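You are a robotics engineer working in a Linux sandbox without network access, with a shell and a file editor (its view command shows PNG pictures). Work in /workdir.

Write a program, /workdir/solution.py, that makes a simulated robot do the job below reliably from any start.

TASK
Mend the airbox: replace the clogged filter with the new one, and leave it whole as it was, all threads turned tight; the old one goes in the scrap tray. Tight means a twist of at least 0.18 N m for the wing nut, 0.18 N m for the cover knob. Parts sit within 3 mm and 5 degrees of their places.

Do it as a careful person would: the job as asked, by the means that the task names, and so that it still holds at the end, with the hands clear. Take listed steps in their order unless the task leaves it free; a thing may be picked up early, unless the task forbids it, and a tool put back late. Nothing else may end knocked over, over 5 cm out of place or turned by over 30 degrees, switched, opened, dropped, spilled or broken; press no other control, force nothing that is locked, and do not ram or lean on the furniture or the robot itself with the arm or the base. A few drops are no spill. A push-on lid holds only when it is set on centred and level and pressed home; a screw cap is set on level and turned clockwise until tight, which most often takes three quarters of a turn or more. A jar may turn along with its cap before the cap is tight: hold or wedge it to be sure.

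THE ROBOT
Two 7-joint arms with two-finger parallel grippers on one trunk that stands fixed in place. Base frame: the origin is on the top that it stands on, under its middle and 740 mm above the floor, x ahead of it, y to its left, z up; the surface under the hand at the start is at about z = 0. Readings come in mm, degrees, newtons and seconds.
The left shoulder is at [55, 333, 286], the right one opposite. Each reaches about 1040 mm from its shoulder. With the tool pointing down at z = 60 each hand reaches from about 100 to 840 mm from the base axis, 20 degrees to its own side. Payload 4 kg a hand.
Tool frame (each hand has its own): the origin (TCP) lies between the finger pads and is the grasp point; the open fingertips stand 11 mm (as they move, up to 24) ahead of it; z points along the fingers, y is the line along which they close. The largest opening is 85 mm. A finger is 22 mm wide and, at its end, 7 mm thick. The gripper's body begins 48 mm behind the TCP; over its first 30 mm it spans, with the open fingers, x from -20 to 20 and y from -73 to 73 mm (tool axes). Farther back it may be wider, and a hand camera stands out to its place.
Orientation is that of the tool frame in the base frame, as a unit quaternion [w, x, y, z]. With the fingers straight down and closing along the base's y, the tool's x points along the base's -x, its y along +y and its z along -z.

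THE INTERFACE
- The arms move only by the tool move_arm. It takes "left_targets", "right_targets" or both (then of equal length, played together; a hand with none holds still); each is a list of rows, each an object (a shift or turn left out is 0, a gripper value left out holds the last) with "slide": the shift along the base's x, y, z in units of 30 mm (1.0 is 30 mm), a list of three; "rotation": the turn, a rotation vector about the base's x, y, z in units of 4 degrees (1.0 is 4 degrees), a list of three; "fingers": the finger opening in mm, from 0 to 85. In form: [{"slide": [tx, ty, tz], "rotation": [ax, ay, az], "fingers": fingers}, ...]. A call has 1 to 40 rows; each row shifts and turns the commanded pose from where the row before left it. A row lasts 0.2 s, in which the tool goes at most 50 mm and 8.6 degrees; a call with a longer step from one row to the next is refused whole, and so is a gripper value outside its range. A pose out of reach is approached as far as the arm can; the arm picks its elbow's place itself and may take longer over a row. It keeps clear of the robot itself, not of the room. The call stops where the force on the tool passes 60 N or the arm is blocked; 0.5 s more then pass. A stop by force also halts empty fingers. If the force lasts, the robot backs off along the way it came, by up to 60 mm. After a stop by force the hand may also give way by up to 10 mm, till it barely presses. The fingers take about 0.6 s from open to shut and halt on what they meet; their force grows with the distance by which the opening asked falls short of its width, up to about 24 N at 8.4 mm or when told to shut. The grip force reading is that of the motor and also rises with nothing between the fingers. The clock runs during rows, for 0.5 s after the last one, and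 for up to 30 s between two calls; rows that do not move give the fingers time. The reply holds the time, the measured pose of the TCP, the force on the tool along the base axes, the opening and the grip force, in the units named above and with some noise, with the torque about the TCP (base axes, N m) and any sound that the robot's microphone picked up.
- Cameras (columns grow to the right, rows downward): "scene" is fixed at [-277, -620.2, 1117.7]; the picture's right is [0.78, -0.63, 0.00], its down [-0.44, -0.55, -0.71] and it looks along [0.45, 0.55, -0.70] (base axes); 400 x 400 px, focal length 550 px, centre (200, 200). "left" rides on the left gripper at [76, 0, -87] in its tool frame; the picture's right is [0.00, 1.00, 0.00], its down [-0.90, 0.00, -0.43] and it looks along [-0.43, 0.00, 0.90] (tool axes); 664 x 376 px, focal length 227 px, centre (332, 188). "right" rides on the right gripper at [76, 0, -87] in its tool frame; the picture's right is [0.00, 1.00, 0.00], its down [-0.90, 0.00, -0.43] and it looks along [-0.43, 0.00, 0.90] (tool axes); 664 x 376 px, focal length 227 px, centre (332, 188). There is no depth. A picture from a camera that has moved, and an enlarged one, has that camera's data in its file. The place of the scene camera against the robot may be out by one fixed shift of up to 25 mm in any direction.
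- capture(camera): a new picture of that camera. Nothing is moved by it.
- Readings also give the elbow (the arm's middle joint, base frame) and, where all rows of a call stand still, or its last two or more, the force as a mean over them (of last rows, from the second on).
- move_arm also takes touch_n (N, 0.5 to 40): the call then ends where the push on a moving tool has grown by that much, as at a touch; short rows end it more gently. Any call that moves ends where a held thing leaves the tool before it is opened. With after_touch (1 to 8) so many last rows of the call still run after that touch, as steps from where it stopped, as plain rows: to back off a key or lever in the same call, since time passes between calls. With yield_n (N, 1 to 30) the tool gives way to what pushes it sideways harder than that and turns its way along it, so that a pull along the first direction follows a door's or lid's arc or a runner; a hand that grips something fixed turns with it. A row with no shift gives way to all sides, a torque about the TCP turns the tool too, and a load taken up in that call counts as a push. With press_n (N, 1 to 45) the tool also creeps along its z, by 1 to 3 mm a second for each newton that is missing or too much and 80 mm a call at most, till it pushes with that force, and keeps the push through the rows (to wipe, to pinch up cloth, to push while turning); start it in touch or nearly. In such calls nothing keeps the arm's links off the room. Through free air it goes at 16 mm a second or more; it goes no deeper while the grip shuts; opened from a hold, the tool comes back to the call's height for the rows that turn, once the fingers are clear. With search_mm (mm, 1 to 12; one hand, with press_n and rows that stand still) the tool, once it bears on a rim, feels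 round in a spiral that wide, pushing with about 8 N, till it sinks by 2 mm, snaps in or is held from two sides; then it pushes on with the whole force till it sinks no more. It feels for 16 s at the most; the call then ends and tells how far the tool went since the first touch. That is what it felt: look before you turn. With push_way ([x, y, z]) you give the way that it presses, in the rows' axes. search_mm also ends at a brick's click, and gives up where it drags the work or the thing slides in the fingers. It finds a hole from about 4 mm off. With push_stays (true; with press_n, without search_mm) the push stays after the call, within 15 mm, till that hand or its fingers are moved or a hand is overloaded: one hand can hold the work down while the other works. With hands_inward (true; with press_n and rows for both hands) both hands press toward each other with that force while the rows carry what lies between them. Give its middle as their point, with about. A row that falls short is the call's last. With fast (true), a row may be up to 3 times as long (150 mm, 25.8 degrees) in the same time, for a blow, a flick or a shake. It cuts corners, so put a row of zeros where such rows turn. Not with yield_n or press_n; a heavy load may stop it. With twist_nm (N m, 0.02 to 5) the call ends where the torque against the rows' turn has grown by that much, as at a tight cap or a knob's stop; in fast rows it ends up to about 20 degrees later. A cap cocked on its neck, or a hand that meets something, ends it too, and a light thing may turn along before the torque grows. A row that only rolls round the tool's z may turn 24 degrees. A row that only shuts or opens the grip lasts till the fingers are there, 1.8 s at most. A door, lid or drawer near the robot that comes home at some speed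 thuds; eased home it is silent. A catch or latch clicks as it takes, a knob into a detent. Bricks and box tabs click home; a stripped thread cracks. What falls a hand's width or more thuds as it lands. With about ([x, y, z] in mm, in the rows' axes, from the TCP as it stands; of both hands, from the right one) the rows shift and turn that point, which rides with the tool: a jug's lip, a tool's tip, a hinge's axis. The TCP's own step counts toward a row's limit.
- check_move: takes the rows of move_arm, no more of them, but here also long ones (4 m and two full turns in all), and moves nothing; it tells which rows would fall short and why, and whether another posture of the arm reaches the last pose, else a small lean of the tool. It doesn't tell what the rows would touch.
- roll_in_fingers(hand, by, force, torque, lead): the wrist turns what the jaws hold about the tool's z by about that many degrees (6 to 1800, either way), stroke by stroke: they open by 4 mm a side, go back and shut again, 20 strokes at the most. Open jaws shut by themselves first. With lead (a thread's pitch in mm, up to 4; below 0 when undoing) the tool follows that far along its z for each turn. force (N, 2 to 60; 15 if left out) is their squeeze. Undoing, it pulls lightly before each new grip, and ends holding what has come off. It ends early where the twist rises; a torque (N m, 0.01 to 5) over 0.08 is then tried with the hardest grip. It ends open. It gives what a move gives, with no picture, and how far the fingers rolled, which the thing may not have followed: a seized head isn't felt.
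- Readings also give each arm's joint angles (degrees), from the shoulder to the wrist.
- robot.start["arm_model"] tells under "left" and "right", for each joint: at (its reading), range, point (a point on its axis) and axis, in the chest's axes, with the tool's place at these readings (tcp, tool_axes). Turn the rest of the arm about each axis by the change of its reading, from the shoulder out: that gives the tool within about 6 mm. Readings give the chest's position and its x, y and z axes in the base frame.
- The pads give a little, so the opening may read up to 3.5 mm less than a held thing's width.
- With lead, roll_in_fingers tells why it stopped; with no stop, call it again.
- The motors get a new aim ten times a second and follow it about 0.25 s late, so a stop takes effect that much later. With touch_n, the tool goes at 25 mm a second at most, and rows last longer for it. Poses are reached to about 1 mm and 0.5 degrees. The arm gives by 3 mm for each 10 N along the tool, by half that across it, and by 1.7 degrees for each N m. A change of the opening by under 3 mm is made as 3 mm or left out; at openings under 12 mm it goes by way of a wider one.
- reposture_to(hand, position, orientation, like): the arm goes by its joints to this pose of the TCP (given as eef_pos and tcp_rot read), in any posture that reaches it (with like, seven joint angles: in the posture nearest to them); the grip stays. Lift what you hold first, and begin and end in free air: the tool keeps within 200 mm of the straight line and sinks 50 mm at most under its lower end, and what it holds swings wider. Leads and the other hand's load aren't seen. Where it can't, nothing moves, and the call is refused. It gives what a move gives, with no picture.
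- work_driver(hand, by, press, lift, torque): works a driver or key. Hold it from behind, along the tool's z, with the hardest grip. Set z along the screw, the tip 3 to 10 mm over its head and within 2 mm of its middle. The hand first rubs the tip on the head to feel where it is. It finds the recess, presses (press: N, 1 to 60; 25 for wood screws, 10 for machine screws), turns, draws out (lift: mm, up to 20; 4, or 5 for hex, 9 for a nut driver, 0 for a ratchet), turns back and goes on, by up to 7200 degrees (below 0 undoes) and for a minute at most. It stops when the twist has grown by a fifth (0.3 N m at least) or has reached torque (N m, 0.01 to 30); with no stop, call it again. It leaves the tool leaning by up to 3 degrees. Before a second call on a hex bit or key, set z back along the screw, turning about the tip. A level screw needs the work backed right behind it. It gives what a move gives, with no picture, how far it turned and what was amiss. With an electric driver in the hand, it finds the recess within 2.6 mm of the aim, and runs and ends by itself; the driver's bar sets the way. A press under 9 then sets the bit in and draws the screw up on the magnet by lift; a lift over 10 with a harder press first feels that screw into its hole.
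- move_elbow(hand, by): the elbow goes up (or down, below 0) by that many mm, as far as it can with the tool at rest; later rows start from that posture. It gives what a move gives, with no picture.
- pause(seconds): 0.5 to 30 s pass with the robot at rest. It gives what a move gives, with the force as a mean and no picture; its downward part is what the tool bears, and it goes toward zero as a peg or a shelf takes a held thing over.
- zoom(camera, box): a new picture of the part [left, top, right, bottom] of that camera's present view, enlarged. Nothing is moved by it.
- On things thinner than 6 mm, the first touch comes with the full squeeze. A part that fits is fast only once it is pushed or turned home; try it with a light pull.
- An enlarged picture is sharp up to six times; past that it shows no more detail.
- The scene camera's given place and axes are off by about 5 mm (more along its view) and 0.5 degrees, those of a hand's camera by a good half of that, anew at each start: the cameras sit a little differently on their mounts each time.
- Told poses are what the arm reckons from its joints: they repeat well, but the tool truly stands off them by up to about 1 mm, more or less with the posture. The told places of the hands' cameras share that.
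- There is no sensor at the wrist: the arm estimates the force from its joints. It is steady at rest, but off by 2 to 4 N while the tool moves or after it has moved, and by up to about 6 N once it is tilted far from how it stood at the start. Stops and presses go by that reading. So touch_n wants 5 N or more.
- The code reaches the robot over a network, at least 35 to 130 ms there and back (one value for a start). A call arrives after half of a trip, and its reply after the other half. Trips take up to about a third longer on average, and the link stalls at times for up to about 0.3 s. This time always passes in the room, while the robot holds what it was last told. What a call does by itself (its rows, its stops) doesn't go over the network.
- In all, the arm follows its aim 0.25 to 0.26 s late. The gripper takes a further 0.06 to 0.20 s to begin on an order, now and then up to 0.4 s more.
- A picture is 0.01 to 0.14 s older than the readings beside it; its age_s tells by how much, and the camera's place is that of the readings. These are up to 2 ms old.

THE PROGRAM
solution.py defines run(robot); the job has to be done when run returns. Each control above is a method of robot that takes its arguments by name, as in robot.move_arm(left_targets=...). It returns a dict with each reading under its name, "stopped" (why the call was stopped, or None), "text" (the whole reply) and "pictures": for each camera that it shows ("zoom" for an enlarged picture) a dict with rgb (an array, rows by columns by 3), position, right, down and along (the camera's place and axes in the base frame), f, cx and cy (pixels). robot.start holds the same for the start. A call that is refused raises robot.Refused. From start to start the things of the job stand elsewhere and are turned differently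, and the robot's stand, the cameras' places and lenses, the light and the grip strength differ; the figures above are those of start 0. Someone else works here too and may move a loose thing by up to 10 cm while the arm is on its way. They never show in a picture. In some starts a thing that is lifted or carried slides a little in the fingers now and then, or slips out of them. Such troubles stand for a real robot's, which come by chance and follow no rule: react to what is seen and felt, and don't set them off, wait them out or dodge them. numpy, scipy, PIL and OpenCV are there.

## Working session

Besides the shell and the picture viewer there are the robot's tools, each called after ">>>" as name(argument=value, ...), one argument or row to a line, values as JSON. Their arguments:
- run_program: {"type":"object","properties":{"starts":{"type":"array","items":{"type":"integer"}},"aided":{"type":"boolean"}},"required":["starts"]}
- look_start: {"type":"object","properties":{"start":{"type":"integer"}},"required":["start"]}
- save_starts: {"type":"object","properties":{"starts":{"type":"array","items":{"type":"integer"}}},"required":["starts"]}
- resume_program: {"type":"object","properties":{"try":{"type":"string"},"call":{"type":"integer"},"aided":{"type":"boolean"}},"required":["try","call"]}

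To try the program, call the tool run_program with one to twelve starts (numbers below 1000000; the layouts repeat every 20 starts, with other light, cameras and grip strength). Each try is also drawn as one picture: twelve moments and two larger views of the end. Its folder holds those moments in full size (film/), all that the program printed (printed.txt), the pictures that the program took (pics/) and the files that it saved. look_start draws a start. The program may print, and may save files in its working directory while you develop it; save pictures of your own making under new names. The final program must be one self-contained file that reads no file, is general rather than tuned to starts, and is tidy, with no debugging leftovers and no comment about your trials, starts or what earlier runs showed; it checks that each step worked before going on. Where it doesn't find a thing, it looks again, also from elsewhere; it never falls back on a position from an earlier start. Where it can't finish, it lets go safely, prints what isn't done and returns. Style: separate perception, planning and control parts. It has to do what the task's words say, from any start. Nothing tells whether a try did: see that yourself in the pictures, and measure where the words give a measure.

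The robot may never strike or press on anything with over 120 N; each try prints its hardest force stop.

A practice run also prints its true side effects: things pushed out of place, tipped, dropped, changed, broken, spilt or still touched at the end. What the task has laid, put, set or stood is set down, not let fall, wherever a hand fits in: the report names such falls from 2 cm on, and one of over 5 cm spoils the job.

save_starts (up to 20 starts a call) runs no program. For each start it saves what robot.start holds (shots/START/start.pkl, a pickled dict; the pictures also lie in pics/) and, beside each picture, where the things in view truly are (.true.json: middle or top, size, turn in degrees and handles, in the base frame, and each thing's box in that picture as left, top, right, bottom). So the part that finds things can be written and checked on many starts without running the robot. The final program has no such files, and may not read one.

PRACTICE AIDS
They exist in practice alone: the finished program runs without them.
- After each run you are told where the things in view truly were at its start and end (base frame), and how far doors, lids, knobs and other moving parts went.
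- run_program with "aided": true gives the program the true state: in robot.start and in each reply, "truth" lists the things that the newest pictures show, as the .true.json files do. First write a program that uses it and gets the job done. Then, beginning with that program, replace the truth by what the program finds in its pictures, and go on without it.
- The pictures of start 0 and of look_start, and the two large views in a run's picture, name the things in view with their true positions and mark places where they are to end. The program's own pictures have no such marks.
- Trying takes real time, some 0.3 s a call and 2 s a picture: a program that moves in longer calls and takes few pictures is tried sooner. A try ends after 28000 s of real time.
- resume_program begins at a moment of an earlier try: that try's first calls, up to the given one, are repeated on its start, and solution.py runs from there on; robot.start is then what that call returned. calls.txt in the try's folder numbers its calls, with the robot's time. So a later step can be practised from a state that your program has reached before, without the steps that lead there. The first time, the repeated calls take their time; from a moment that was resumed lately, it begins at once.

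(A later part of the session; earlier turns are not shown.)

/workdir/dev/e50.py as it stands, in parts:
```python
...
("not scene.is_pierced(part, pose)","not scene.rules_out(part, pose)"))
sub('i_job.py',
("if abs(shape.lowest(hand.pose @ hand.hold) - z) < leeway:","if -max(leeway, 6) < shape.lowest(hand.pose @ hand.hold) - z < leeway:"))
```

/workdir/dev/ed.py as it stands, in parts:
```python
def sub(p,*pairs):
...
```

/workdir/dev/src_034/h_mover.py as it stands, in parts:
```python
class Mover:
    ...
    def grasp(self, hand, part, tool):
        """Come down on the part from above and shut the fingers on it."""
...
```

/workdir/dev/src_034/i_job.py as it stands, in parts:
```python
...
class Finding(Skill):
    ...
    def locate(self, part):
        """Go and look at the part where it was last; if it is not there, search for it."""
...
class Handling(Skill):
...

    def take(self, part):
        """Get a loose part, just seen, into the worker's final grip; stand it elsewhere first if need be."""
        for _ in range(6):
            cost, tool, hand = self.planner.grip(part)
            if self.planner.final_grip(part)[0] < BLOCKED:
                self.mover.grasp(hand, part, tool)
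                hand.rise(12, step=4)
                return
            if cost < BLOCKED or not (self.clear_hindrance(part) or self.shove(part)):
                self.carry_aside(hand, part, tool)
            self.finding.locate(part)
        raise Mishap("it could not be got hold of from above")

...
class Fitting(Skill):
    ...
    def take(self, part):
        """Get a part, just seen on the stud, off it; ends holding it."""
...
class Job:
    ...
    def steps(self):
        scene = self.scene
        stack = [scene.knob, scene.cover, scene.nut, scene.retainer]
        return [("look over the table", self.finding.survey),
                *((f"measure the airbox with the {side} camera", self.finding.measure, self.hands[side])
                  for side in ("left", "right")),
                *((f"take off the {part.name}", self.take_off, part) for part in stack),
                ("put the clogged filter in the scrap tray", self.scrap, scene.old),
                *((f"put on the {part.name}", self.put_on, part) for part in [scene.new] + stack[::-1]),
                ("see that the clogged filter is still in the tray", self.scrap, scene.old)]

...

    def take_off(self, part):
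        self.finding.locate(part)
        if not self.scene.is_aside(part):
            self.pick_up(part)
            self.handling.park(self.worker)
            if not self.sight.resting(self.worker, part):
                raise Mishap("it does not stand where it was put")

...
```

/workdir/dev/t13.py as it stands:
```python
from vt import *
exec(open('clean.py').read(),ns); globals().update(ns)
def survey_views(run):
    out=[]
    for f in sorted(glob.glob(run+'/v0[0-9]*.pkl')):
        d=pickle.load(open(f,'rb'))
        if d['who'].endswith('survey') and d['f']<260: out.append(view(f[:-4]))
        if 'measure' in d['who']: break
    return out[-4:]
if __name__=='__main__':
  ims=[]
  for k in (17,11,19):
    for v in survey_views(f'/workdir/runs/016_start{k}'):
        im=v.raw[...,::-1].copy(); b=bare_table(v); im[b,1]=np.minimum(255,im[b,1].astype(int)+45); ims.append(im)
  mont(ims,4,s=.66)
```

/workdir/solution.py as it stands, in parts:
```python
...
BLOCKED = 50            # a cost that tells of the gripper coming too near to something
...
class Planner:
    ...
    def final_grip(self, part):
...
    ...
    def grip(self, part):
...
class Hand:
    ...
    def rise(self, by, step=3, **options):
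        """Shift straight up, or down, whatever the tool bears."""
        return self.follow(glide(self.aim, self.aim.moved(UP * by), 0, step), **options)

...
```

```bash
cd /workdir && cat dev/e51.py | head -20; cat dev/t37.py; cat src/g_planner.py
```

```text
from ed import *
sub('c_parts.py',("RED = Colour((0.35, 9), (-0.2, 0.16))","RED = Colour((0.35, 9), (-0.2, 0.16), share=0.45)"),
("BRASS = Colour((-0.1, 0.24), (0.17, 9))","BRASS = Colour((-0.1, 0.24), (0.17, 9), share=0.25)"))
from t13 import *
import os,re
start=pickle.load(open(sorted(glob.glob('/workdir/shots/*/start.pkl'))[0],'rb'))
class Rob: pass
def setup(run):
    r=Rob(); r.start=start; job=Job(r); sc=job.scene
    L=open(run+'/log.txt').read()
    t=TableMap([]); t.heights=np.load(run+'/heights.npy'); sc.table=t
    m=re.findall(r'^CAL .*',L,re.M)[-1]; c=eval(m[4:],{'array':np.array,'np':np})
    sc.stud=level(c[3],STUD_TOP); sc.knob.pose=upright(c[3]); sc.cover.pose=upright(c[2])
    for p in (sc.nut,sc.retainer,sc.old): p.pose=sc.over_stud(p.seat)
    ms=re.findall(r'spot new filter met (?:\[[^]]*\]|\S+) \[([^]]*)\]',L)
    sc.new.pose=upright(level(np.array(ms[-1].split(),float),0))
    rot=abs(sc.stud[0]-283)<5
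    sc.tray.pose=upright(np.array([99,-141,0.]),45) if rot else upright(level(sc.stud+[120,-380,0],0),90)
    for h in job.hands.values(): h.aim=REST[h.side]
    return job
def runs():
    out={}
    for run in sorted(glob.glob('/workdir/runs/03[0-3]_*')):
        if os.path.exists(run+'/heights.npy') and 'CAL (' in open(run+'/log.txt').read(): out.setdefault(int(run.split('start')[1])%20,[]).append(run)
    return out
def carry(job,part,hand,tool):
    hand.load,hand.hold,hand.span=part,tool.inverse()@part.pose,part.width
    hand.aim=tool.moved(UP*(12 if part.foot<10 else 144-part.foot)); hand.readings[hand.side+'_joint angles']=hand.reach.posture(hand.aim); hand.readings[hand.side+'_width']=part.width
    goal=job.planner.parking(hand); cost,z,aside=job.planner.route(job.planner.terrain(part),hand,goal)
    part.pose=goal@hand.hold; hand.load=None
    return '%s:%s(%.0f,%.0f) z%.0f c%.0f'%(part.name[:3] if part is not job.scene.knob else 'knob',hand.side[0],*part.pose.p[:2],z,cost)
if __name__=='__main__':
  for k,rs in sorted(runs().items()):
    for run in (rs if k in(6,17) else rs[-1:]):
        job=setup(run); sc=job.scene; pl=job.planner
        c0=pl.final_grip(sc.new)[0]; out=[]
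        if c0>=BLOCKED:
            c,tool,hand=pl.grip(sc.new); out.append(carry(job,sc.new,hand,tool))
        for p in (sc.knob,sc.cover,sc.nut,sc.retainer): out.append(carry(job,p,job.worker,grip_on(p,p.pose,pl.work_yaw())))
        print(k,'%.0f'%c0,' '.join(out),'then %.0f'%pl.final_grip(sc.new)[0])


class Planner:
    """Chooses hands, grips, places and routes for the scene as it is known; moves nothing."""

    def __init__(self, scene, hands, worker):
        self.scene, self.hands, self.worker = scene, hands, worker
        self.chosen, self.shunned = None, []        # the grip chosen last, and those that came to nothing

    def terrain(self, *without):
        return Terrain(self.scene.table, self.scene.heights(*without))

    def work_yaw(self):
        """The yaw from which the worker can turn half a turn clockwise on the stud."""
        return self.worker.reach.easy_yaw(tool_pose(self.scene.stud, 0)) + 90

    @staticmethod
    def route(terrain, hand, goal, opening=None):
        points = np.vstack([gripper_points(max(hand.width, opening or 0)), hand.load_points[::3]])
        return terrain.route(hand.reach, hand.aim, goal, hand.yaw_change(goal), points)

    def outlook(self, part, grip):
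        """The tool's pose for a close look at a part before this grip."""
        terrain, tool = self.terrain(part), grip.moved(-LOOK_RISE * grip.axis)
        while terrain.crowding(tool, part.opening) >= BLOCKED and tool.p[2] < grip.p[2] + HOVER:
            tool = tool.moved(UP * 10)
        return tool

    def lookouts(self, place):
        """Hands and poses to search from: first above the place, then over the whole table."""
        terrain, near = self.terrain(), []
        for hand, turned in itertools.product(self.hands.values(), (70, -110, -20)):
            tool = tool_pose(level(place, 260), hand.reach.easy_yaw(tool_pose(place, 0)) + turned, 10)
            if hand.reach.strain(tool) < 5 and terrain.crowding(tool, 85) < BLOCKED:
                near.append((hand, tool))
        stations = sorted(STATIONS, key=lambda station: apart(station[1].p, place))
        return near[:3] + [(self.hands[side], tool) for side, tool in stations]

    def handiest(self, terrain, grips):
        """Cost, tool pose and hand of the best of these grips for either hand."""
        options = []
        for hand in self.hands.values():
            cost, tool = terrain.best_grip(hand.reach, grips, shunned=self.shunned)
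            options.append((cost + 3 * (hand is not self.worker), tool, hand))
        return cheapest(options)

    def righting_grip(self, terrain, part):
        """Cost, tool pose and hand for a lying part, with an eye to where it could then be stood up."""
        groups, weighed = lying_grips(part), []
        options = [(*terrain.best_grip(hand.reach, grips, shunned=self.shunned), hand)
                   for hand in self.hands.values() for grips in groups]
        options.sort(key=lambda option: option[0])
        for cost, tool, hand in options[:10]:
            if cost >= BLOCKED or weighed and cheapest(weighed)[0] < cost + 8:
                break
            ways = settings(part, tool.inverse() @ part.pose, part.girth(tool), tool_yaw(tool))
            parkings = terrain.parkings(hand.reach, ways, self.parking_spots(terrain, part, tool.p)[::2])
            weighed += [(cost + setting, (cost, tool, hand)) for setting, _ in parkings[:1]]
        return cheapest(weighed)[1] if weighed else options[0]

    def final_grip(self, part):
        """Cost and tool pose of the worker's grip on a standing part for taking it to the stud or the tray."""
        if part.lies:
            return np.inf, None
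        terrain, options, leans = self.terrain(part), [], {0: 0.0}
        if part is self.scene.old:
            leans = {lean: self.tray_setting(part, grip_on(part, Pose(), 0, lean))[0] for lean in LEANS}
        for lean, at_tray in leans.items():
            grips = standing_grips(part, part.pose, lean)
            cost, tool = terrain.best_grip(self.worker.reach, grips, self.work_yaw(), self.shunned)
            options.append((cost + at_tray - min(*leans.values(), 4 * BLOCKED), tool))
        return cheapest(options)

    def grip(self, part):
        """Cost, tool pose and hand for a loose part: the final grip if it can be had, else any."""
        (cost, tool), hand, terrain = self.final_grip(part), self.worker, self.terrain(part)
        if part.lies:
            cost, tool, hand = self.righting_grip(terrain, part)
        elif cost >= BLOCKED:
            cost, tool, hand = self.handiest(terrain, all_grips(part))
        if tool is None:
            raise Mishap("it is out of reach")
        self.chosen = tool
        return cost, tool, hand

    def hindrance(self, part):
        """The loose part that keeps the fingers from this one, if there is any."""
        scene = self.scene
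        loose = [other for other in scene.known() if other.foot < 2 and other not in (part, scene.tray)]
        if not loose or self.handiest(self.terrain(part, *loose), all_grips(part))[0] >= BLOCKED:
            return None
        return min(loose, key=lambda other: apart(other.middle, part.middle) - other.shape.bound)

    def shove(self, part):
        """Cost, tool pose and hand for pushing a hemmed-in part into the open."""
        terrain = self.terrain(part)
        cost, tool, hand = self.handiest(terrain, terrain.shoves(part))
        if cost < BLOCKED:
            self.chosen = tool
        return cost, tool, hand

    def parking_spots(self, terrain, part, near):
        """Free spots from which the worker can take the part again from above."""
        reach, yaw = self.worker.reach, self.work_yaw()
        return [spot for spot in terrain.free_spots(part, near, self.scene.stud)[:500]
                if reach.effort(grip_on(part, upright(spot), yaw)) < 1.5]

    def parking(self, hand, clear_of=None):
        """The tool's pose for setting the held part down, if need be well away from some place."""
        part, terrain, shortlist = hand.load, self.terrain(hand.load), []
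        spots = [spot for spot in self.parking_spots(terrain, part, hand.aim.p)
                 if clear_of is None or apart(spot, clear_of) > 170]
        ways = settings(part, hand.hold, hand.span, tool_yaw(hand.aim))
        stands = (cheapest(ways)[1] @ hand.hold).tilt <= part.recovers
        for group in [ways] if stands else [[way] for way in ways[:12]]:
            for cost, tool in terrain.parkings(hand.reach, group, spots)[:20 if stands else 4]:
                regrip, _ = terrain.best_grip(self.worker.reach, regrips(part, tool @ hand.hold))
                shortlist.append((cost + regrip, tool))
        if not shortlist:
            raise Mishap("there is no free spot for it")
        shortlist.sort(key=lambda option: option[0])
        return cheapest((30 * cost + self.route(terrain, hand, tool)[0], tool) for cost, tool in shortlist[:6])[1]

    def tray_setting(self, part, standing):
        """Cost and pose of the tool for setting a part in the tray, given its pose for doing so at the origin."""
        floor = self.scene.tray.pose.p + UP * TRAY_FLOOR
        tools = [(0, upright(floor, yaw) @ standing, 85) for yaw in range(0, 360, 15)]
        return self.terrain(part).best_grip(self.worker.reach, tools)
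```

```bash
cd /workdir/dev && cat > e52.py <<'EOF'
from ed import *
sub('i_job.py',
('''    def take(self, part):
        """Get a loose part, just seen, into the worker's final grip; stand it elsewhere first if need be."""
        for _ in range(6):
            cost, tool, hand = self.planner.grip(part)
            if self.planner.final_grip(part)[0] < BLOCKED:
                self.mover.grasp(hand, part, tool)
                hand.rise(12, step=4)
                return
''','''    def take(self, part):
        """Get a loose part, just seen, into the worker's final grip."""
        self.mover.grasp(self.worker, part, self.make_handy(part))
        self.worker.rise(12, step=4)

    def make_handy(self, part):
        """Stand a loose part, just seen, elsewhere till the worker's final grip can be had; gives that grip."""
        for _ in range(6):
            cost, tool, hand = self.planner.grip(part)
            if self.planner.final_grip(part)[0] < BLOCKED:
                return tool
'''),
('''                  for side in ("left", "right")),
''','''                  for side in ("left", "right")),
                ("have the new filter at hand", self.lay_ready, scene.new),
'''),
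('''    def take_off(self, part):
''','''    def lay_ready(self, part):
        self.finding.locate(part)
        self.handling.make_handy(part)

    def take_off(self, part):
'''))
EOF
python3 e52.py && cd .. && dev/build.sh && python3 dev/unused.py | grep -v free; diff solution.py dev/banked_034.py; cat src/h_mover.py
```

```text
2113 /workdir/dev/clean.py
unused []
undefined []
1776,1781c1776
<         """Get a loose part, just seen, into the worker's final grip."""
<         self.mover.grasp(self.worker, part, self.make_handy(part))
<         self.worker.rise(12, step=4)
< 
<     def make_handy(self, part):
<         """Stand a loose part, just seen, elsewhere till the worker's final grip can be had; gives that grip."""
---
>         """Get a loose part, just seen, into the worker's final grip; stand it elsewhere first if need be."""
1785c1780,1782
<                 return tool
---
>                 self.mover.grasp(hand, part, tool)
>                 hand.rise(12, step=4)
>                 return
2019d2015
<                 ("have the new filter at hand", self.lay_ready, scene.new),
2070,2073d2065
< 
<     def lay_ready(self, part):
<         self.finding.locate(part)
<         self.handling.make_handy(part)


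class Mover:
    """Brings a hand from one place to another, clear of the table's things and of the other hand."""

    def __init__(self, planner):
        self.planner = planner

    @staticmethod
    def fly(hand, goal):
        """Go to a pose high over the table."""
        hand.rise(max(0, HIGH - 50 - hand.aim.p[2]), step=45, fingers=85)
        try:
            hand.swing(goal)
        except hand.robot.Refused:
            hand.move(goal)

    def rest(self, hand):
        if np.linalg.norm(hand.aim.p - REST[hand.side].p) > 10:
            self.fly(hand, REST[hand.side])

    def travel(self, hand, goal, opening=None):
        """Up, across and down to the goal, no higher than the things on the way call for."""
        for other in self.planner.hands.values():
            if other is not hand:
                self.rest(other)
        if hand.is_contorted and not hand.load:
            self.fly(hand, tool_pose((330, hand.reach.shoulder[1] / 4, HIGH - 50), tool_yaw(goal)))
        terrain, step = self.planner.terrain(hand.load), 22 if hand.load else 45
        _, z, aside = self.planner.route(terrain, hand, goal, opening)
        if z > hand.aim.p[2]:
            hand.rise(z - hand.aim.p[2], step)
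        hand.cross(at_least(goal, z), step, aside, opening)
        if z > goal.p[2] + 1 and terrain.crowding(goal, hand.width) < BLOCKED:
            hand.move(goal, step)
        elif z > goal.p[2] + 1 and hand.feel_down(goal.p[2]):
            raise Mishap("the hand met something on its way down")

    def grasp(self, hand, part, tool):
        """Come down on the part from above and shut the fingers on it."""
        if apart(hand.aim.p, tool.p) > 45 or hand.aim.angle_to(tool) > 20:
            self.travel(hand, tool.moved(UP * LOOK_RISE), part.gape(tool))
        hand.move(Pose(level(tool.p, max(hand.aim.p[2], tool.p[2] + 5)), tool.R), fingers=part.gape(tool))
        if hand.feel_down(tool.p[2]) and hand.pose.p[2] > tool.p[2] + 2 * part.lies:
            raise Mishap("the fingers met something on their way down")
        hand.close(part)
```

>>> run_program(
  starts=[177,166,170,172,173,174,175,176,178,179,160,161],
)

```text
start 177: the program ran to its end; ended at 1115 s after 669 calls; force stops 0; side effects: none; picture: runs/035_start177/film.png
truly, at the start (base frame, mm): new filter middle [491.0, 378.0, 25.0], turned -119.0 degrees; airbox cover middle [283.0, 212.0, 80.0], turned -135.0 degrees; cover knob middle [283.0, 212.0, 136.0], turned -135.0 degrees; scrap tray top [99.0, -141.0, 4.0], turned -135.0 degrees; leaflet middle [496.0, 39.0, 133.0], turned -151.0 degrees; ball bearing middle [141.0, 14.0, 7.0], turned -130.0 degrees
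truly, at the end (base frame, mm): new filter middle [283.0, 212.0, 61.0], turned -126.0 degrees; airbox cover middle [284.0, 212.0, 80.0], turned -135.0 degrees; cover knob middle [283.0, 212.0, 136.0], turned 28.0 degrees; clogged filter middle [99.0, -142.0, 29.0], turned -75.0 degrees; scrap tray top [99.0, -141.0, 4.0], turned -135.0 degrees; oil bottle middle [240.0, -424.0, 102.0], turned -125.0 degrees
The wing nut holds 0.67 N m.
The cover knob holds 0.55 N m.
The airbox is mended.

start 166: the program ran to its end; ended at 1318 s after 808 calls; force stops 0; side effects: none; picture: runs/035_start166/film.png
truly, at the start (base frame, mm): new filter middle [362.0, 444.0, 25.0], turned 11.0 degrees; airbox cover middle [283.0, 212.0, 80.0], turned -135.0 degrees; cover knob middle [283.0, 212.0, 136.0], turned -135.0 degrees; scrap tray top [99.0, -141.0, 4.0], turned -135.0 degrees; leaflet middle [592.0, 156.0, 133.0], turned -147.0 degrees
truly, at the end (base frame, mm): new filter middle [283.0, 213.0, 61.0], turned 16.0 degrees; airbox cover middle [283.0, 213.0, 80.0], turned -135.0 degrees; cover knob middle [283.0, 212.0, 136.0], turned -123.0 degrees; clogged filter middle [99.0, -140.0, 29.0], turned 135.0 degrees; scrap tray top [99.0, -141.0, 4.0], turned -135.0 degrees; oil bottle middle [240.0, -424.0, 102.0], turned -125.0 degrees
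have the new filter at hand: it slipped out of the fingers
take off the wing nut: it slipped out of the fingers
put on the retainer: it slipped out of the fingers
put on the wing nut: it slipped out of the fingers
put on the wing nut: it slipped out of the fingers
put on the wing nut: it slipped out of the fingers
The wing nut holds 0.61 N m.
The cover knob holds 0.55 N m.
The airbox is mended.

start 170: the program ran to its end; ended at 1115 s after 682 calls; force stops 0; side effects: none; picture: runs/035_start170/film.png
truly, at the start (base frame, mm): new filter middle [216.0, 438.0, 25.0], turned -107.0 degrees; airbox cover middle [150.0, 50.0, 80.0], turned -90.0 degrees; cover knob middle [150.0, 50.0, 136.0], turned -90.0 degrees; scrap tray top [270.0, -330.0, 4.0], turned -90.0 degrees; spray can middle [590.0, 550.0, 98.0], turned -100.0 degrees; leaflet middle [500.0, 180.0, 133.0], turned -89.0 degrees
truly, at the end (base frame, mm): new filter middle [150.0, 51.0, 61.0], turned 135.0 degrees; airbox cover middle [150.0, 50.0, 80.0], turned -90.0 degrees; cover knob middle [150.0, 50.0, 136.0], turned -103.0 degrees; clogged filter middle [274.0, -330.0, 29.0], turned 120.0 degrees; scrap tray top [270.0, -330.0, 4.0], turned -90.0 degrees; oil bottle middle [570.0, -430.0, 102.0], turned -80.0 degrees; scrap tray middle [270.0, -330.0, 15.0], turned -90.0 degrees
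The wing nut holds 0.86 N m.
The cover knob holds 0.53 N m.
The airbox is mended.

start 172: the program ran to its end; ended at 1156 s after 680 calls; force stops 0; side effects: none; picture: runs/035_start172/film.png
truly, at the start (base frame, mm): new filter middle [367.0, 311.0, 25.0], turned 56.0 degrees; airbox cover middle [250.0, 150.0, 80.0], turned -90.0 degrees; cover knob middle [250.0, 150.0, 136.0], turned -90.0 degrees; scrap tray top [370.0, -230.0, 4.0], turned -90.0 degrees; leaflet middle [602.0, 160.0, 133.0], turned -97.0 degrees; ball bearing middle [290.0, -90.0, 7.0], turned -85.0 degrees; scrap tray middle [370.0, -230.0, 15.0], turned -90.0 degrees
truly, at the end (base frame, mm): new filter middle [251.0, 150.0, 61.0], turned 169.0 degrees; airbox cover middle [251.0, 150.0, 80.0], turned -90.0 degrees; cover knob middle [250.0, 150.0, 136.0], turned -41.0 degrees; clogged filter middle [369.0, -227.0, 29.0], turned -165.0 degrees; scrap tray top [370.0, -230.0, 4.0], turned -90.0 degrees; scrap tray middle [370.0, -230.0, 15.0], turned -90.0 degrees
The wing nut holds 0.36 N m.
The cover knob holds 0.45 N m.
The airbox is mended.

start 173: the program ran to its end; ended at 3672 s after 1549 calls; force stops 0; side effects: none; picture: runs/035_start173/film.png
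truly, at the start (base frame, mm): new filter middle [357.0, 176.0, 25.0], turned -155.0 degrees; airbox cover middle [250.0, 150.0, 80.0], turned -90.0 degrees; cover knob middle [250.0, 150.0, 136.0], turned -90.0 degrees; scrap tray top [370.0, -230.0, 4.0], turned -90.0 degrees; leaflet middle [586.0, 350.0, 133.0], turned -111.0 degrees; ball bearing middle [290.0, -90.0, 7.0], turned -85.0 degrees; spray can middle [690.0, 650.0, 98.0], turned -100.0 degrees; scrap tray middle [370.0, -230.0, 15.0], turned -90.0 degrees
truly, at the end (base frame, mm): 
take off the retainer: it slipped out of the fingers
The wing nut holds 0.59 N m.
put on the cover: it slipped out of the fingers
put on the cover: it is nowhere to be seen
put on the cover: it is nowhere to be seen
put on the cover: it is nowhere to be seen
put on the cover: it is nowhere to be seen
put on the cover: it is nowhere to be seen
put on the cover: it is nowhere to be seen
put on the cover: it is nowhere to be seen
put on the cover: it is nowhere to be seen
put on the cover: it is nowhere to be seen
Not done: put on the cover; put on the cover knob; see that the clogged filter is still in the tray

start 174: the program ran to its end; ended at 1327 s after 778 calls; force stops 0; side effects: none; picture: runs/035_start174/film.png
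truly, at the start (base frame, mm): new filter middle [348.0, 331.0, 25.0], turned -61.0 degrees; airbox cover middle [200.0, 0.0, 80.0], turned -90.0 degrees; cover knob middle [200.0, 0.0, 136.0], turned -90.0 degrees; scrap tray top [320.0, -380.0, 4.0], turned -90.0 degrees; leaflet middle [553.0, 184.0, 133.0], turned -101.0 degrees; ball bearing middle [240.0, -240.0, 7.0], turned -85.0 degrees; scrap tray middle [320.0, -380.0, 15.0], turned -90.0 degrees
truly, at the end (base frame, mm): new filter middle [200.0, 0.0, 61.0], turned -44.0 degrees; filter retainer middle [200.0, 0.0, 92.0], turned -93.0 degrees; airbox cover middle [200.0, 0.0, 80.0], turned -90.0 degrees; cover knob middle [200.0, 0.0, 136.0], turned -117.0 degrees; clogged filter middle [322.0, -378.0, 29.0], turned 155.0 degrees; scrap tray top [320.0, -380.0, 4.0], turned -90.0 degrees; scrap tray middle [320.0, -380.0, 15.0], turned -90.0 degrees; ball bearing middle [240.0, -240.0, 7.0], turned -85.0 degrees; oil bottle middle [620.0, -480.0, 102.0], turned -80.0 degrees
take off the retainer: it slipped out of the fingers
put the clogged filter in the scrap tray: it slipped out of the fingers
put on the retainer: it slipped out of the fingers
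The wing nut holds 0.59 N m.
The cover knob holds 0.39 N m.
The airbox is mended.

start 175: the program ran to its end; ended at 1154 s after 674 calls; force stops 0; side effects: none; picture: runs/035_start175/film.png
truly, at the start (base frame, mm): new filter middle [449.0, 490.0, 25.0], turned -116.0 degrees; airbox cover middle [200.0, 50.0, 80.0], turned -90.0 degrees; cover knob middle [200.0, 50.0, 136.0], turned -90.0 degrees; scrap tray top [320.0, -330.0, 4.0], turned -90.0 degrees; leaflet middle [555.0, 186.0, 133.0], turned -79.0 degrees; spray can middle [640.0, 550.0, 98.0], turned -100.0 degrees; scrap tray middle [320.0, -330.0, 15.0], turned -90.0 degrees
truly, at the end (base frame, mm): new filter middle [200.0, 50.0, 61.0], turned -90.0 degrees; airbox cover middle [200.0, 50.0, 80.0], turned -90.0 degrees; cover knob middle [200.0, 50.0, 136.0], turned -43.0 degrees; clogged filter middle [322.0, -330.0, 29.0], turned 75.0 degrees; scrap tray top [320.0, -330.0, 4.0], turned -90.0 degrees; scrap tray middle [320.0, -330.0, 15.0], turned -90.0 degrees
The wing nut holds 0.74 N m.
The cover knob holds 0.76 N m.
The airbox is mended.

start 176: the program ran to its end; ended at 1198 s after 701 calls; force stops 0; side effects: none; picture: runs/035_start176/film.png
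truly, at the start (base frame, mm): new filter middle [217.0, 344.0, 25.0], turned -107.0 degrees; airbox cover middle [150.0, 0.0, 80.0], turned -90.0 degrees; cover knob middle [150.0, 0.0, 136.0], turned -90.0 degrees; scrap tray top [270.0, -380.0, 4.0], turned -90.0 degrees; leaflet middle [491.0, 55.0, 133.0], turned -73.0 degrees; ball bearing middle [190.0, -240.0, 7.0], turned -85.0 degrees; scrap tray middle [270.0, -380.0, 15.0], turned -90.0 degrees; oil bottle middle [570.0, -480.0, 102.0], turned -80.0 degrees
truly, at the end (base frame, mm): new filter middle [150.0, 1.0, 61.0], turned -33.0 degrees; airbox cover middle [150.0, 0.0, 80.0], turned -90.0 degrees; cover knob middle [150.0, 0.0, 136.0], turned -109.0 degrees; clogged filter middle [272.0, -380.0, 29.0], turned 120.0 degrees; scrap tray top [270.0, -380.0, 4.0], turned -90.0 degrees; oil bottle middle [570.0, -480.0, 102.0], turned -80.0 degrees; scrap tray middle [270.0, -380.0, 15.0], turned -90.0 degrees
take off the retainer: it slipped out of the fingers
The wing nut holds 0.71 N m.
The cover knob holds 0.62 N m.
The airbox is mended.

start 178: the program ran to its end; ended at 1137 s after 687 calls; force stops 0; side effects: none; picture: runs/035_start178/film.png
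truly, at the start (base frame, mm): new filter middle [203.0, 335.0, 25.0], turned -1.0 degrees; airbox cover middle [150.0, 50.0, 80.0], turned -90.0 degrees; cover knob middle [150.0, 50.0, 136.0], turned -90.0 degrees; scrap tray top [270.0, -330.0, 4.0], turned -90.0 degrees; leaflet middle [489.0, 15.0, 133.0], turned -82.0 degrees; spray can middle [590.0, 550.0, 98.0], turned -100.0 degrees; ball bearing middle [190.0, -190.0, 7.0], turned -85.0 degrees; scrap tray middle [270.0, -330.0, 15.0], turned -90.0 degrees
truly, at the end (base frame, mm): new filter middle [150.0, 50.0, 61.0], turned 16.0 degrees; airbox cover middle [150.0, 51.0, 80.0], turned -90.0 degrees; cover knob middle [150.0, 50.0, 136.0], turned -119.0 degrees; clogged filter middle [273.0, -330.0, 29.0], turned 120.0 degrees; scrap tray top [270.0, -330.0, 4.0], turned -90.0 degrees; oil bottle middle [570.0, -430.0, 102.0], turned -80.0 degrees; scrap tray middle [270.0, -330.0, 15.0], turned -90.0 degrees
The wing nut holds 0.69 N m.
The cover knob holds 0.30 N m.
The airbox is mended.

start 179: the program ran to its end; ended at 1207 s after 709 calls; force stops 0; side effects: none; picture: runs/035_start179/film.png
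truly, at the start (base frame, mm): new filter middle [328.0, 445.0, 25.0], turned 108.0 degrees; airbox cover middle [200.0, 100.0, 80.0], turned -90.0 degrees; cover knob middle [200.0, 100.0, 136.0], turned -90.0 degrees; scrap tray top [320.0, -280.0, 4.0], turned -90.0 degrees; spray can middle [640.0, 600.0, 98.0], turned -100.0 degrees; leaflet middle [459.0, 162.0, 133.0], turned -74.0 degrees; ball bearing middle [240.0, -140.0, 7.0], turned -85.0 degrees
truly, at the end (base frame, mm): new filter middle [200.0, 101.0, 61.0], turned 154.0 degrees; airbox cover middle [200.0, 100.0, 80.0], turned -82.0 degrees; cover knob middle [200.0, 100.0, 136.0], turned 70.0 degrees; clogged filter middle [323.0, -281.0, 29.0], turned 150.0 degrees; scrap tray top [320.0, -280.0, 4.0], turned -90.0 degrees; scrap tray middle [320.0, -280.0, 15.0], turned -90.0 degrees; oil bottle middle [620.0, -380.0, 102.0], turned -80.0 degrees
have the new filter at hand: it slipped out of the fingers
The wing nut holds 0.63 N m.
The cover knob holds 0.61 N m.
The airbox is mended.

start 160: the program ran to its end; ended at 1103 s after 666 calls; force stops 0; side effects: none; picture: runs/035_start160/film.png
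truly, at the start (base frame, mm): new filter middle [425.0, 236.0, 25.0], turned -55.0 degrees; airbox cover middle [250.0, 150.0, 80.0], turned -90.0 degrees; cover knob middle [250.0, 150.0, 136.0], turned -90.0 degrees; scrap tray top [370.0, -230.0, 4.0], turned -90.0 degrees; leaflet middle [612.0, 242.0, 133.0], turned -89.0 degrees; ball bearing middle [290.0, -90.0, 7.0], turned -85.0 degrees
truly, at the end (base frame, mm): new filter middle [250.0, 150.0, 61.0], turned -1.0 degrees; airbox cover middle [250.0, 151.0, 80.0], turned -90.0 degrees; cover knob middle [250.0, 150.0, 136.0], turned -26.0 degrees; clogged filter middle [369.0, -230.0, 29.0], turned -165.0 degrees; scrap tray top [370.0, -230.0, 4.0], turned -90.0 degrees; scrap tray middle [370.0, -230.0, 15.0], turned -90.0 degrees
The wing nut holds 0.76 N m.
The cover knob holds 0.48 N m.
The airbox is mended.

start 161: the program ran to its end; ended at 1152 s after 705 calls; force stops 0; side effects: none; picture: runs/035_start161/film.png
truly, at the start (base frame, mm): new filter middle [165.0, 319.0, 25.0], turned -180.0 degrees; airbox cover middle [150.0, 50.0, 80.0], turned -90.0 degrees; cover knob middle [150.0, 50.0, 136.0], turned -90.0 degrees; scrap tray top [270.0, -330.0, 4.0], turned -90.0 degrees; leaflet middle [476.0, 17.0, 133.0], turned -107.0 degrees
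truly, at the end (base frame, mm): new filter middle [150.0, 51.0, 61.0], turned -168.0 degrees; airbox cover middle [150.0, 51.0, 80.0], turned -94.0 degrees; cover knob middle [150.0, 50.0, 136.0], turned -107.0 degrees; clogged filter middle [273.0, -330.0, 29.0], turned 120.0 degrees; scrap tray top [270.0, -330.0, 4.0], turned -90.0 degrees; oil bottle middle [570.0, -430.0, 102.0], turned -80.0 degrees; scrap tray middle [270.0, -330.0, 15.0], turned -90.0 degrees
have the new filter at hand: it slipped out of the fingers
The wing nut holds 0.75 N m.
The cover knob holds 0.62 N m.
The airbox is mended.
```

View /workdir/runs/035_start173/film.png

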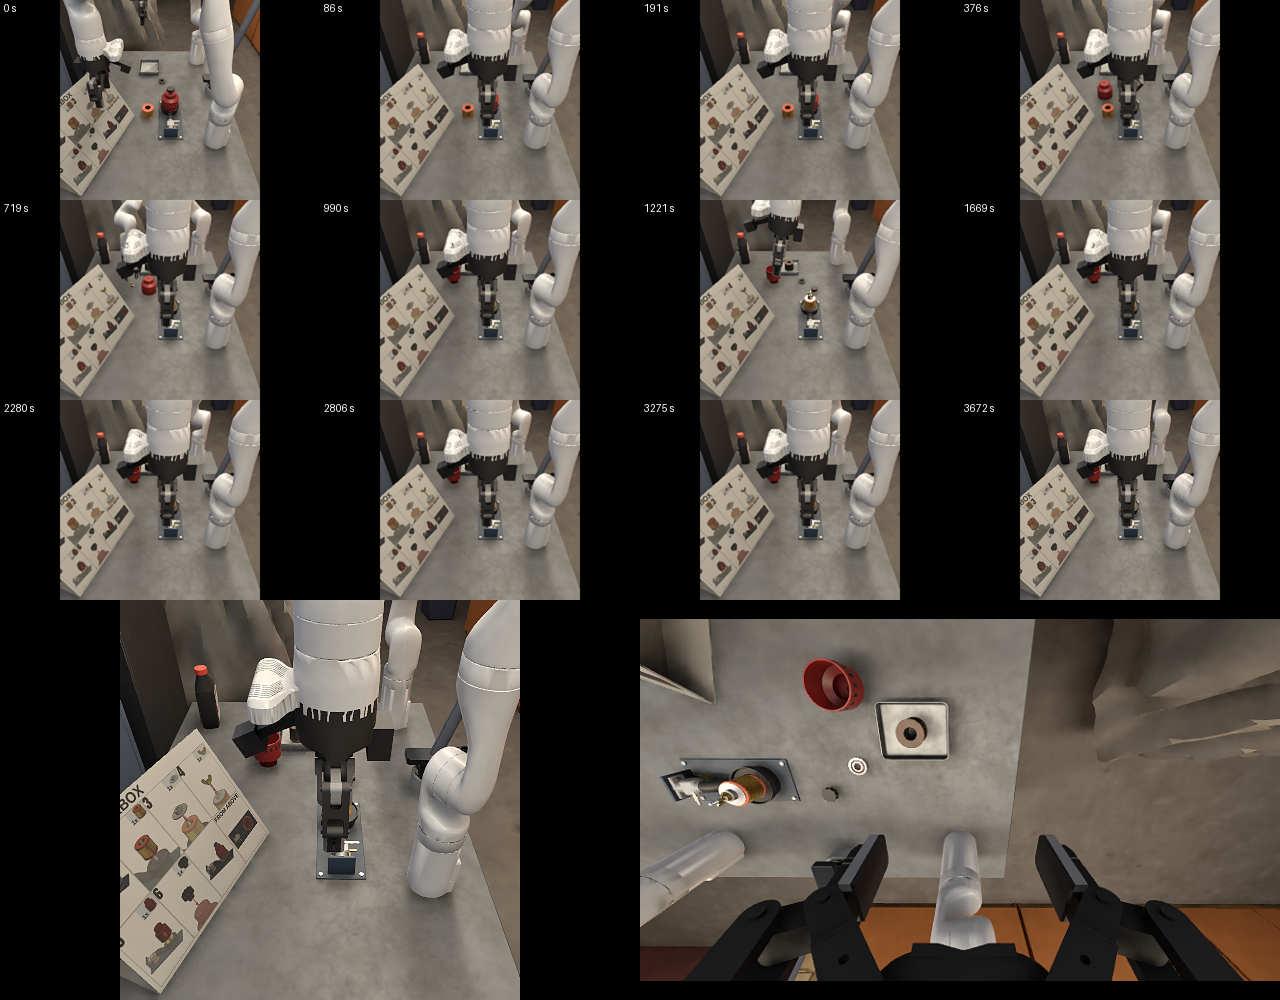

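```bash
cd /workdir/runs/035_start173 && ls | head -20; ls pics | wc -l; head -5 calls.txt; wc -l calls.txt; cat ../../src/f_find.py
```

```text
calls.txt
film
film.png
pics
printed.txt
solution.py
1778
1 0.8 s move_arm
2 9.6 s reposture_to
3 9.7 s capture
4 9.8 s zoom
5 10.4 s zoom
1549 calls.txt


LEAST_MERIT, FAIR_MERIT, SURE_MERIT = 0.3, 0.45, 0.52


def spins(part, step):
    """The turns about its axis under which a part has to be looked for."""
    period = part.shape.period
    return np.arange(0, period, step) if period else [part.pose.spin if part.pose else 0.0]


def colour_share(view, colour, points):
    """The share of these points that the picture shows in this colour."""
    pixels = np.round(view.project(points)).astype(int)
    pixels = pixels[view.shows(pixels)]
    return view.coloured(colour)[pixels[:, 1], pixels[:, 0]].mean() if len(pixels) else 1.0


def best_fit(view, part, poses, radius, others=(), tilt=0.01, floor=None):
    """Merit and pose of the best fit near one of these poses.

    With a floor, the part has to rest on that level and to be mostly in sight.
    """
    shape, fits = part.shape, [(0.0, None)]
    give = [9, 9, 4, tilt, tilt, 6 if shape.period or 10 < poses[0].tilt < 170 else 0.01]
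    for _, pose in sweep(view, shape, poses, radius, others)[:3]:
        pose, merit = refine([view], shape, pose, give, others)
        merit *= min(1.0, colour_share(view, part.colour, pose(shape.bulk)) / part.colour.share)
        if floor is not None:
            whole = shape.contour(pose.inverse()(view.camera.p))
            merit *= min(1.0, 1.6 * len(view.contour(shape, pose, others)[0]) / len(whole))
            merit *= np.interp(shape.lowest(pose) - floor, [-10, -4, 6, 14], [0, 1, 1, 0])
        fits.append((merit, pose))
    return likeliest(fits)


def recognise(view, part, poses, radius, others=(), tilt=0.01):
    """The part's pose, if the picture shows it near one of these poses."""
    merit, pose = best_fit(view, part, poses, radius, others, tilt)
    return pose if merit > LEAST_MERIT else None


def fit_roughly(view, part, pose, radius, others=()):
    """Merit and pose of the part near this pose, for a camera that may sit well off its told place."""
    return best_fit(view, part, [pose.moved(UP * rise) for rise in range(-20, 21, 4)], radius, others, 0.5)


def fit_resting(view, part, place, radius, others=()):
    """Merit and pose of the part standing or lying near this place, on its level."""
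    shape = part.shape
    poses = [shape.resting(turn(UP * spin), place) for spin in spins(part, 6)]
    fits = [best_fit(view, part, poses, radius, others, floor=place[2])]
    if fits[0][0] > SURE_MERIT and abs(fits[0][1].p[2] - place[2]) < 4:
        return fits[0]
    merit, pose = best_fit(view, part, poses, radius, others, 4, place[2])
    fits.append((merit - 0.04, pose))
    for tilt, roll in part.rests:
        poses = [shape.resting(turn(UP * way) @ turn([0, tilt, 0]) @ turn(UP * roll), place)
                 for way in (spins(part, 6) if tilt == 180 else range(0, 360, 10))]
        fits.append(best_fit(view, part, poses, radius, others, 4, place[2]))
    return likeliest(fits)


def fit_snagged(view, part, stud, others=()):
    """Merit and pose of the part caught on the stud above its seat, perhaps askew."""
    tilts = [np.zeros(3)] + [tilt * heading(way) for tilt in (8, 16) for way in range(0, 360, 45)]
    poses = [Pose(level(stud, part.seat + rise), turn(tilt) @ turn(UP * spin))
             for rise in range(0, 31, 5) for tilt in tilts for spin in spins(part, 12)]
    return best_fit(view, part, poses, 12, others, tilt=5)


def on_level(view, part, pose, z, others=()):
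    """Fit again with the part's height held at z, which makes its place more exact."""
    eye, middle = view.camera.p, pose(part.shape.middle)
    shift = (middle - eye) * (z - pose.p[2]) / (middle[2] - eye[2])
    give = [3, 3, 0.05, 0.01, 0.01, 4 if part.shape.period else 0.01]
    return refine([view], part.shape, pose.moved(shift), give, others, COARSE_TO_FINE[2:])[0]


def on_axis(view, part, pose, stud, others=()):
    """Fit again with the part held on the stud's axis, which makes its height more exact."""
    eye, middle = view.camera.p, pose(part.shape.middle)
    ray = middle - eye
    z = pose.p[2] + ray[2] * ((stud - middle)[:2] @ ray[:2]) / (ray[:2] @ ray[:2])
    give = [0.03, 0.03, 3, 0.01, 0.01, 4]
    return refine([view], part.shape, upright(level(stud, z), pose.spin), give, others,
                  COARSE_TO_FINE[1:])[0]


def calibrate(views, cover, knob):
    """From several views of the shut airbox: the camera's mount, the cover's and knob's poses."""
    rows, offsets, turns = [], [], []
    for view in views:
        above = [(knob.shape, cover.pose.moved(UP * cover.shape.height))]
        _, pose = fit_roughly(view, cover, cover.pose, 30, above)
        if pose is None:
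            return None
        rows.append(np.hstack([np.eye(3)[:, :2], -view.told.R]))
        offsets.append(pose.p - UP * cover.seat)
        tops = [upright(pose.p + UP * cover.shape.height, spin) for spin in spins(knob, 4)]
        turns.append(np.exp(2j * np.pi * sweep(view, knob.shape, tops, 2)[0][1].spin / knob.shape.period))
    guess = np.linalg.lstsq(np.vstack(rows), np.concatenate(offsets), rcond=None)[0]
    spin = np.angle(sum(turns)) * knob.shape.period / (2 * np.pi)

    def unpack(state):
        return (Pose(guess[2:] + state[:3], turn(state[3:6])),
                upright(level(guess[:2] + state[6:8], cover.seat)),
                upright(level(guess[:2] + state[8:10], knob.seat), spin + state[10]))

    def arrange(state):
        mount, below, above = unpack(state)
        terms = []
        for view, stray in zip(views, state[11:].reshape(-1, 3)):
            terms.append((view, mount, cover.shape, below.moved(stray), [(knob.shape, above)]))
            terms.append((view, mount, knob.shape, above.moved(stray), ()))
        return terms

    state, met = align(arrange, [3] * 3 + [0.4] * 3 + [3] * 4 + [5] + [0.15] * 3 * len(views))
    return unpack(state) if met > LEAST_MERIT else None


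def bare_table(view, seeds=None):
    """Mask of the table's top where nothing lies on it: the calm stretch that most seed pixels are in."""
    sharp = 2.2 + 1.5 * view.grain
    calm = cv2.erode(((view.steepness < sharp) & view.coloured(TABLE)).astype(np.uint8), disc(2))
    labels = ndimage.label(calm)[0]
    columns, rows = (view.table_pixels() if seeds is None else seeds).T
    votes = np.bincount(labels[rows, columns], minlength=2)
    bare = cv2.dilate((labels == 1 + votes[1:].argmax()).astype(np.uint8), disc(2)) > 0
    labels = ndimage.label(~bare)[0]
    return ~np.isin(labels, labels[~bare & (view.steepness > 1.7 * sharp)])


def likely_places(view, part, z, mask):
    """Places at height z where this mask of a wide picture has a patch of the part's size."""
    mask = ndimage.binary_fill_holes(cv2.morphologyEx(mask.astype(np.uint8), cv2.MORPH_CLOSE, disc(2)))
    depth = cv2.GaussianBlur(cv2.distanceTransform(mask.astype(np.uint8), cv2.DIST_L2, 5), (0, 0), 1.5)
    rows, columns = np.nonzero((depth > 0.8) & (depth == ndimage.maximum_filter(depth, 11)))
    found = []
    for place, size in zip(view.onto(np.column_stack([columns, rows]), z), depth[rows, columns]):
        share = size / view.scale(place) / part.shape.bound
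        if 0.15 < share < 1.6 and -90 < place[0] < 750 and abs(place[1]) < 700:
            found.append((abs(np.log(share / 0.7)), place))
    places = []
    for _, place in sorted(found, key=lambda item: item[0]):
        if all(apart(place, other) > 0.5 * part.shape.bound for other in places):
            places.append(place)
    return places


class TableMap:
    """How high things may stand on each cell of the table, carved from wide pictures."""

    CELL, CORNER, SIZE, CEILING = 5.0, np.array([-100.0, -750.0]), (190, 300), 280

    def __init__(self, views):
        self.places = np.moveaxis(np.indices(self.SIZE), 0, -1) * self.CELL + self.CORNER
        self.heights = np.full(self.SIZE, self.CEILING, np.float32)
        self.strays = np.zeros(self.SIZE, bool)     # cells that something has come to lie on since
        for view in views:
            bare = bare_table(view).astype(np.float32)
            for z in range(0, self.CEILING, 10):
                points = np.dstack([self.places, np.full(self.SIZE, z)])
                free = view.sample(bare, view.project(points)) > 0.5
                self.heights[free] = np.minimum(self.heights[free], z)

    def around(self, place, radius):
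        return np.linalg.norm(self.places - place[:2], axis=2) < radius

    def cells(self, points):
        index = np.round((points[..., :2] - self.CORNER) / self.CELL).astype(int)
        return tuple(np.moveaxis(np.clip(index, 0, np.array(self.SIZE) - 1), -1, 0))

    def outline_airbox(self, stud):
        """Put the airbox's true heights in the place of what the pictures leave standing there."""
        x, y = np.moveaxis(self.places - stud[:2], 2, 0)

        def box(angle, start, end, half):
            c, s, _ = heading(angle)
            return (start < c * x + s * y) & (c * x + s * y < end) & (np.abs(c * y - s * x) < half)

        start, end, half, thickness = AIRBOX[0]
        angles = np.arange(0, 360, 3)
        filled = np.array([(self.heights[box(angle, start, end, half)] > 0).mean() for angle in angles])
        angle = bearing(sum(heading(a) for a in angles[filled > filled.max() - 0.02]))
        self.cap(box(angle, start - 30, end + 30, half + 30), thickness)
        for *extent, height in AIRBOX:
            self.heights[box(angle, *extent)] = height
        self.heights[self.around(stud, DISH_RADIUS)] = DISH_TOP

    def outline_robot(self, shoulders):
        """Put in the foot of the robot's trunk and the columns under its shoulders."""
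        trunk = self.around(np.zeros(3), 50)
        self.heights[trunk] = np.maximum(self.heights[trunk], 90)
        for shoulder in shoulders:
            self.heights[self.around(shoulder, 58)] = 420

    def fill_hollows(self):
        """Close the gaps in tall things, where a plain side of theirs may have passed for the table."""
        tall = cv2.morphologyEx(self.heights * (self.heights > 150), cv2.MORPH_CLOSE, disc(60 / self.CELL))
        self.heights = np.maximum(self.heights, tall)

    def in_sight(self, eye, points, heights):
        """Which points the eye sees past things of these heights."""
        shown = np.ones(len(points), bool)
        for rise in range(6, 280, 6):
            ray = points + (eye - points) * np.minimum(rise / (eye[2] - points[:, 2:]), 1)
            shown &= heights[self.cells(ray)] < ray[:, 2]
        return shown

    def cap(self, cells, height):
        """Take note that nothing but known parts stands higher than this on these cells."""
        self.heights[cells] = np.minimum(self.heights[cells], height)
        self.strays[cells] = False

    def low_places(self, near):
        """Places, nearest first, that between them take in the low things a part may have landed on."""
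        places, chosen = self.places[(self.heights > 0) & (self.heights < 10) & self.around(near, 200)], []
        for place in places[np.argsort(np.linalg.norm(places - near[:2], axis=1))]:
            if all(apart(place, other) > 50 for other in chosen):
                chosen.append(level(place, 2))
        return chosen

    def mark_strays(self, place, radius, covered):
        self.strays[self.around(place, radius)] = covered

    def stray_heights(self):
        """How tall the things on the stray cells may be, judged by their size."""
        labels, count = ndimage.label(self.strays)
        radii = ndimage.maximum(ndimage.distance_transform_edt(self.strays), labels, range(count + 1))
        return np.float32(np.clip(2.2 * self.CELL * np.array(radii), 40, 90)[labels] * self.strays)

    def notice(self, view, cells, known, load=()):
        """Mark those of the cells that a wide picture shows to be covered, past the known heights."""
        points = np.dstack([self.places, np.zeros(self.SIZE)])[cells]
        pixels = view.project(points)
        shown = view.shows(pixels) & (pixels[:, 1] < view.project(view.tool([16, 0, 26]))[1])
        shown &= (known[cells] == 0) & self.in_sight(view.camera.p, points, known)
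        if len(load):
            hull = cv2.convexHull(view.project(load).astype(np.float32))
            shown &= np.array([cv2.pointPolygonTest(hull, tuple(pixel), True) < -12 for pixel in pixels])
        seeds = np.round(pixels[shown]).astype(int)
        self.strays[self.cells(points[shown])] = ~bare_table(view, seeds)[seeds[:, 1], seeds[:, 0]]
        labels = ndimage.label(self.strays)[0]
        self.strays &= np.bincount(labels.ravel())[labels] > 5


def find_tray(views, table, tray):
    """The pose of that island of the map which has the tray's size and its pale floor."""
    solid = cv2.morphologyEx((table.heights > 0).astype(np.uint8), cv2.MORPH_OPEN, disc(6))
    labels, count = ndimage.label(solid)
    best, least = None, 35.0
    for label in range(1, count + 1):
        middle, sides, angle = cv2.minAreaRect(table.places[labels == label].astype(np.float32))
        pose = upright(level(middle, 0), angle + 90 * (sides[1] > sides[0]))
        misfit = np.abs(np.sort(sides)[::-1] - 2 * tray.shape.points[:, :2].max(0) - 21).max()
        pale = np.median([colour_share(view, PALE, pose(tray.shape.bulk)) for view in views])
        misfit += 80 * max(0.0, 0.45 - pale)
        if misfit < least:
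            best, least = pose, misfit
    return best
```

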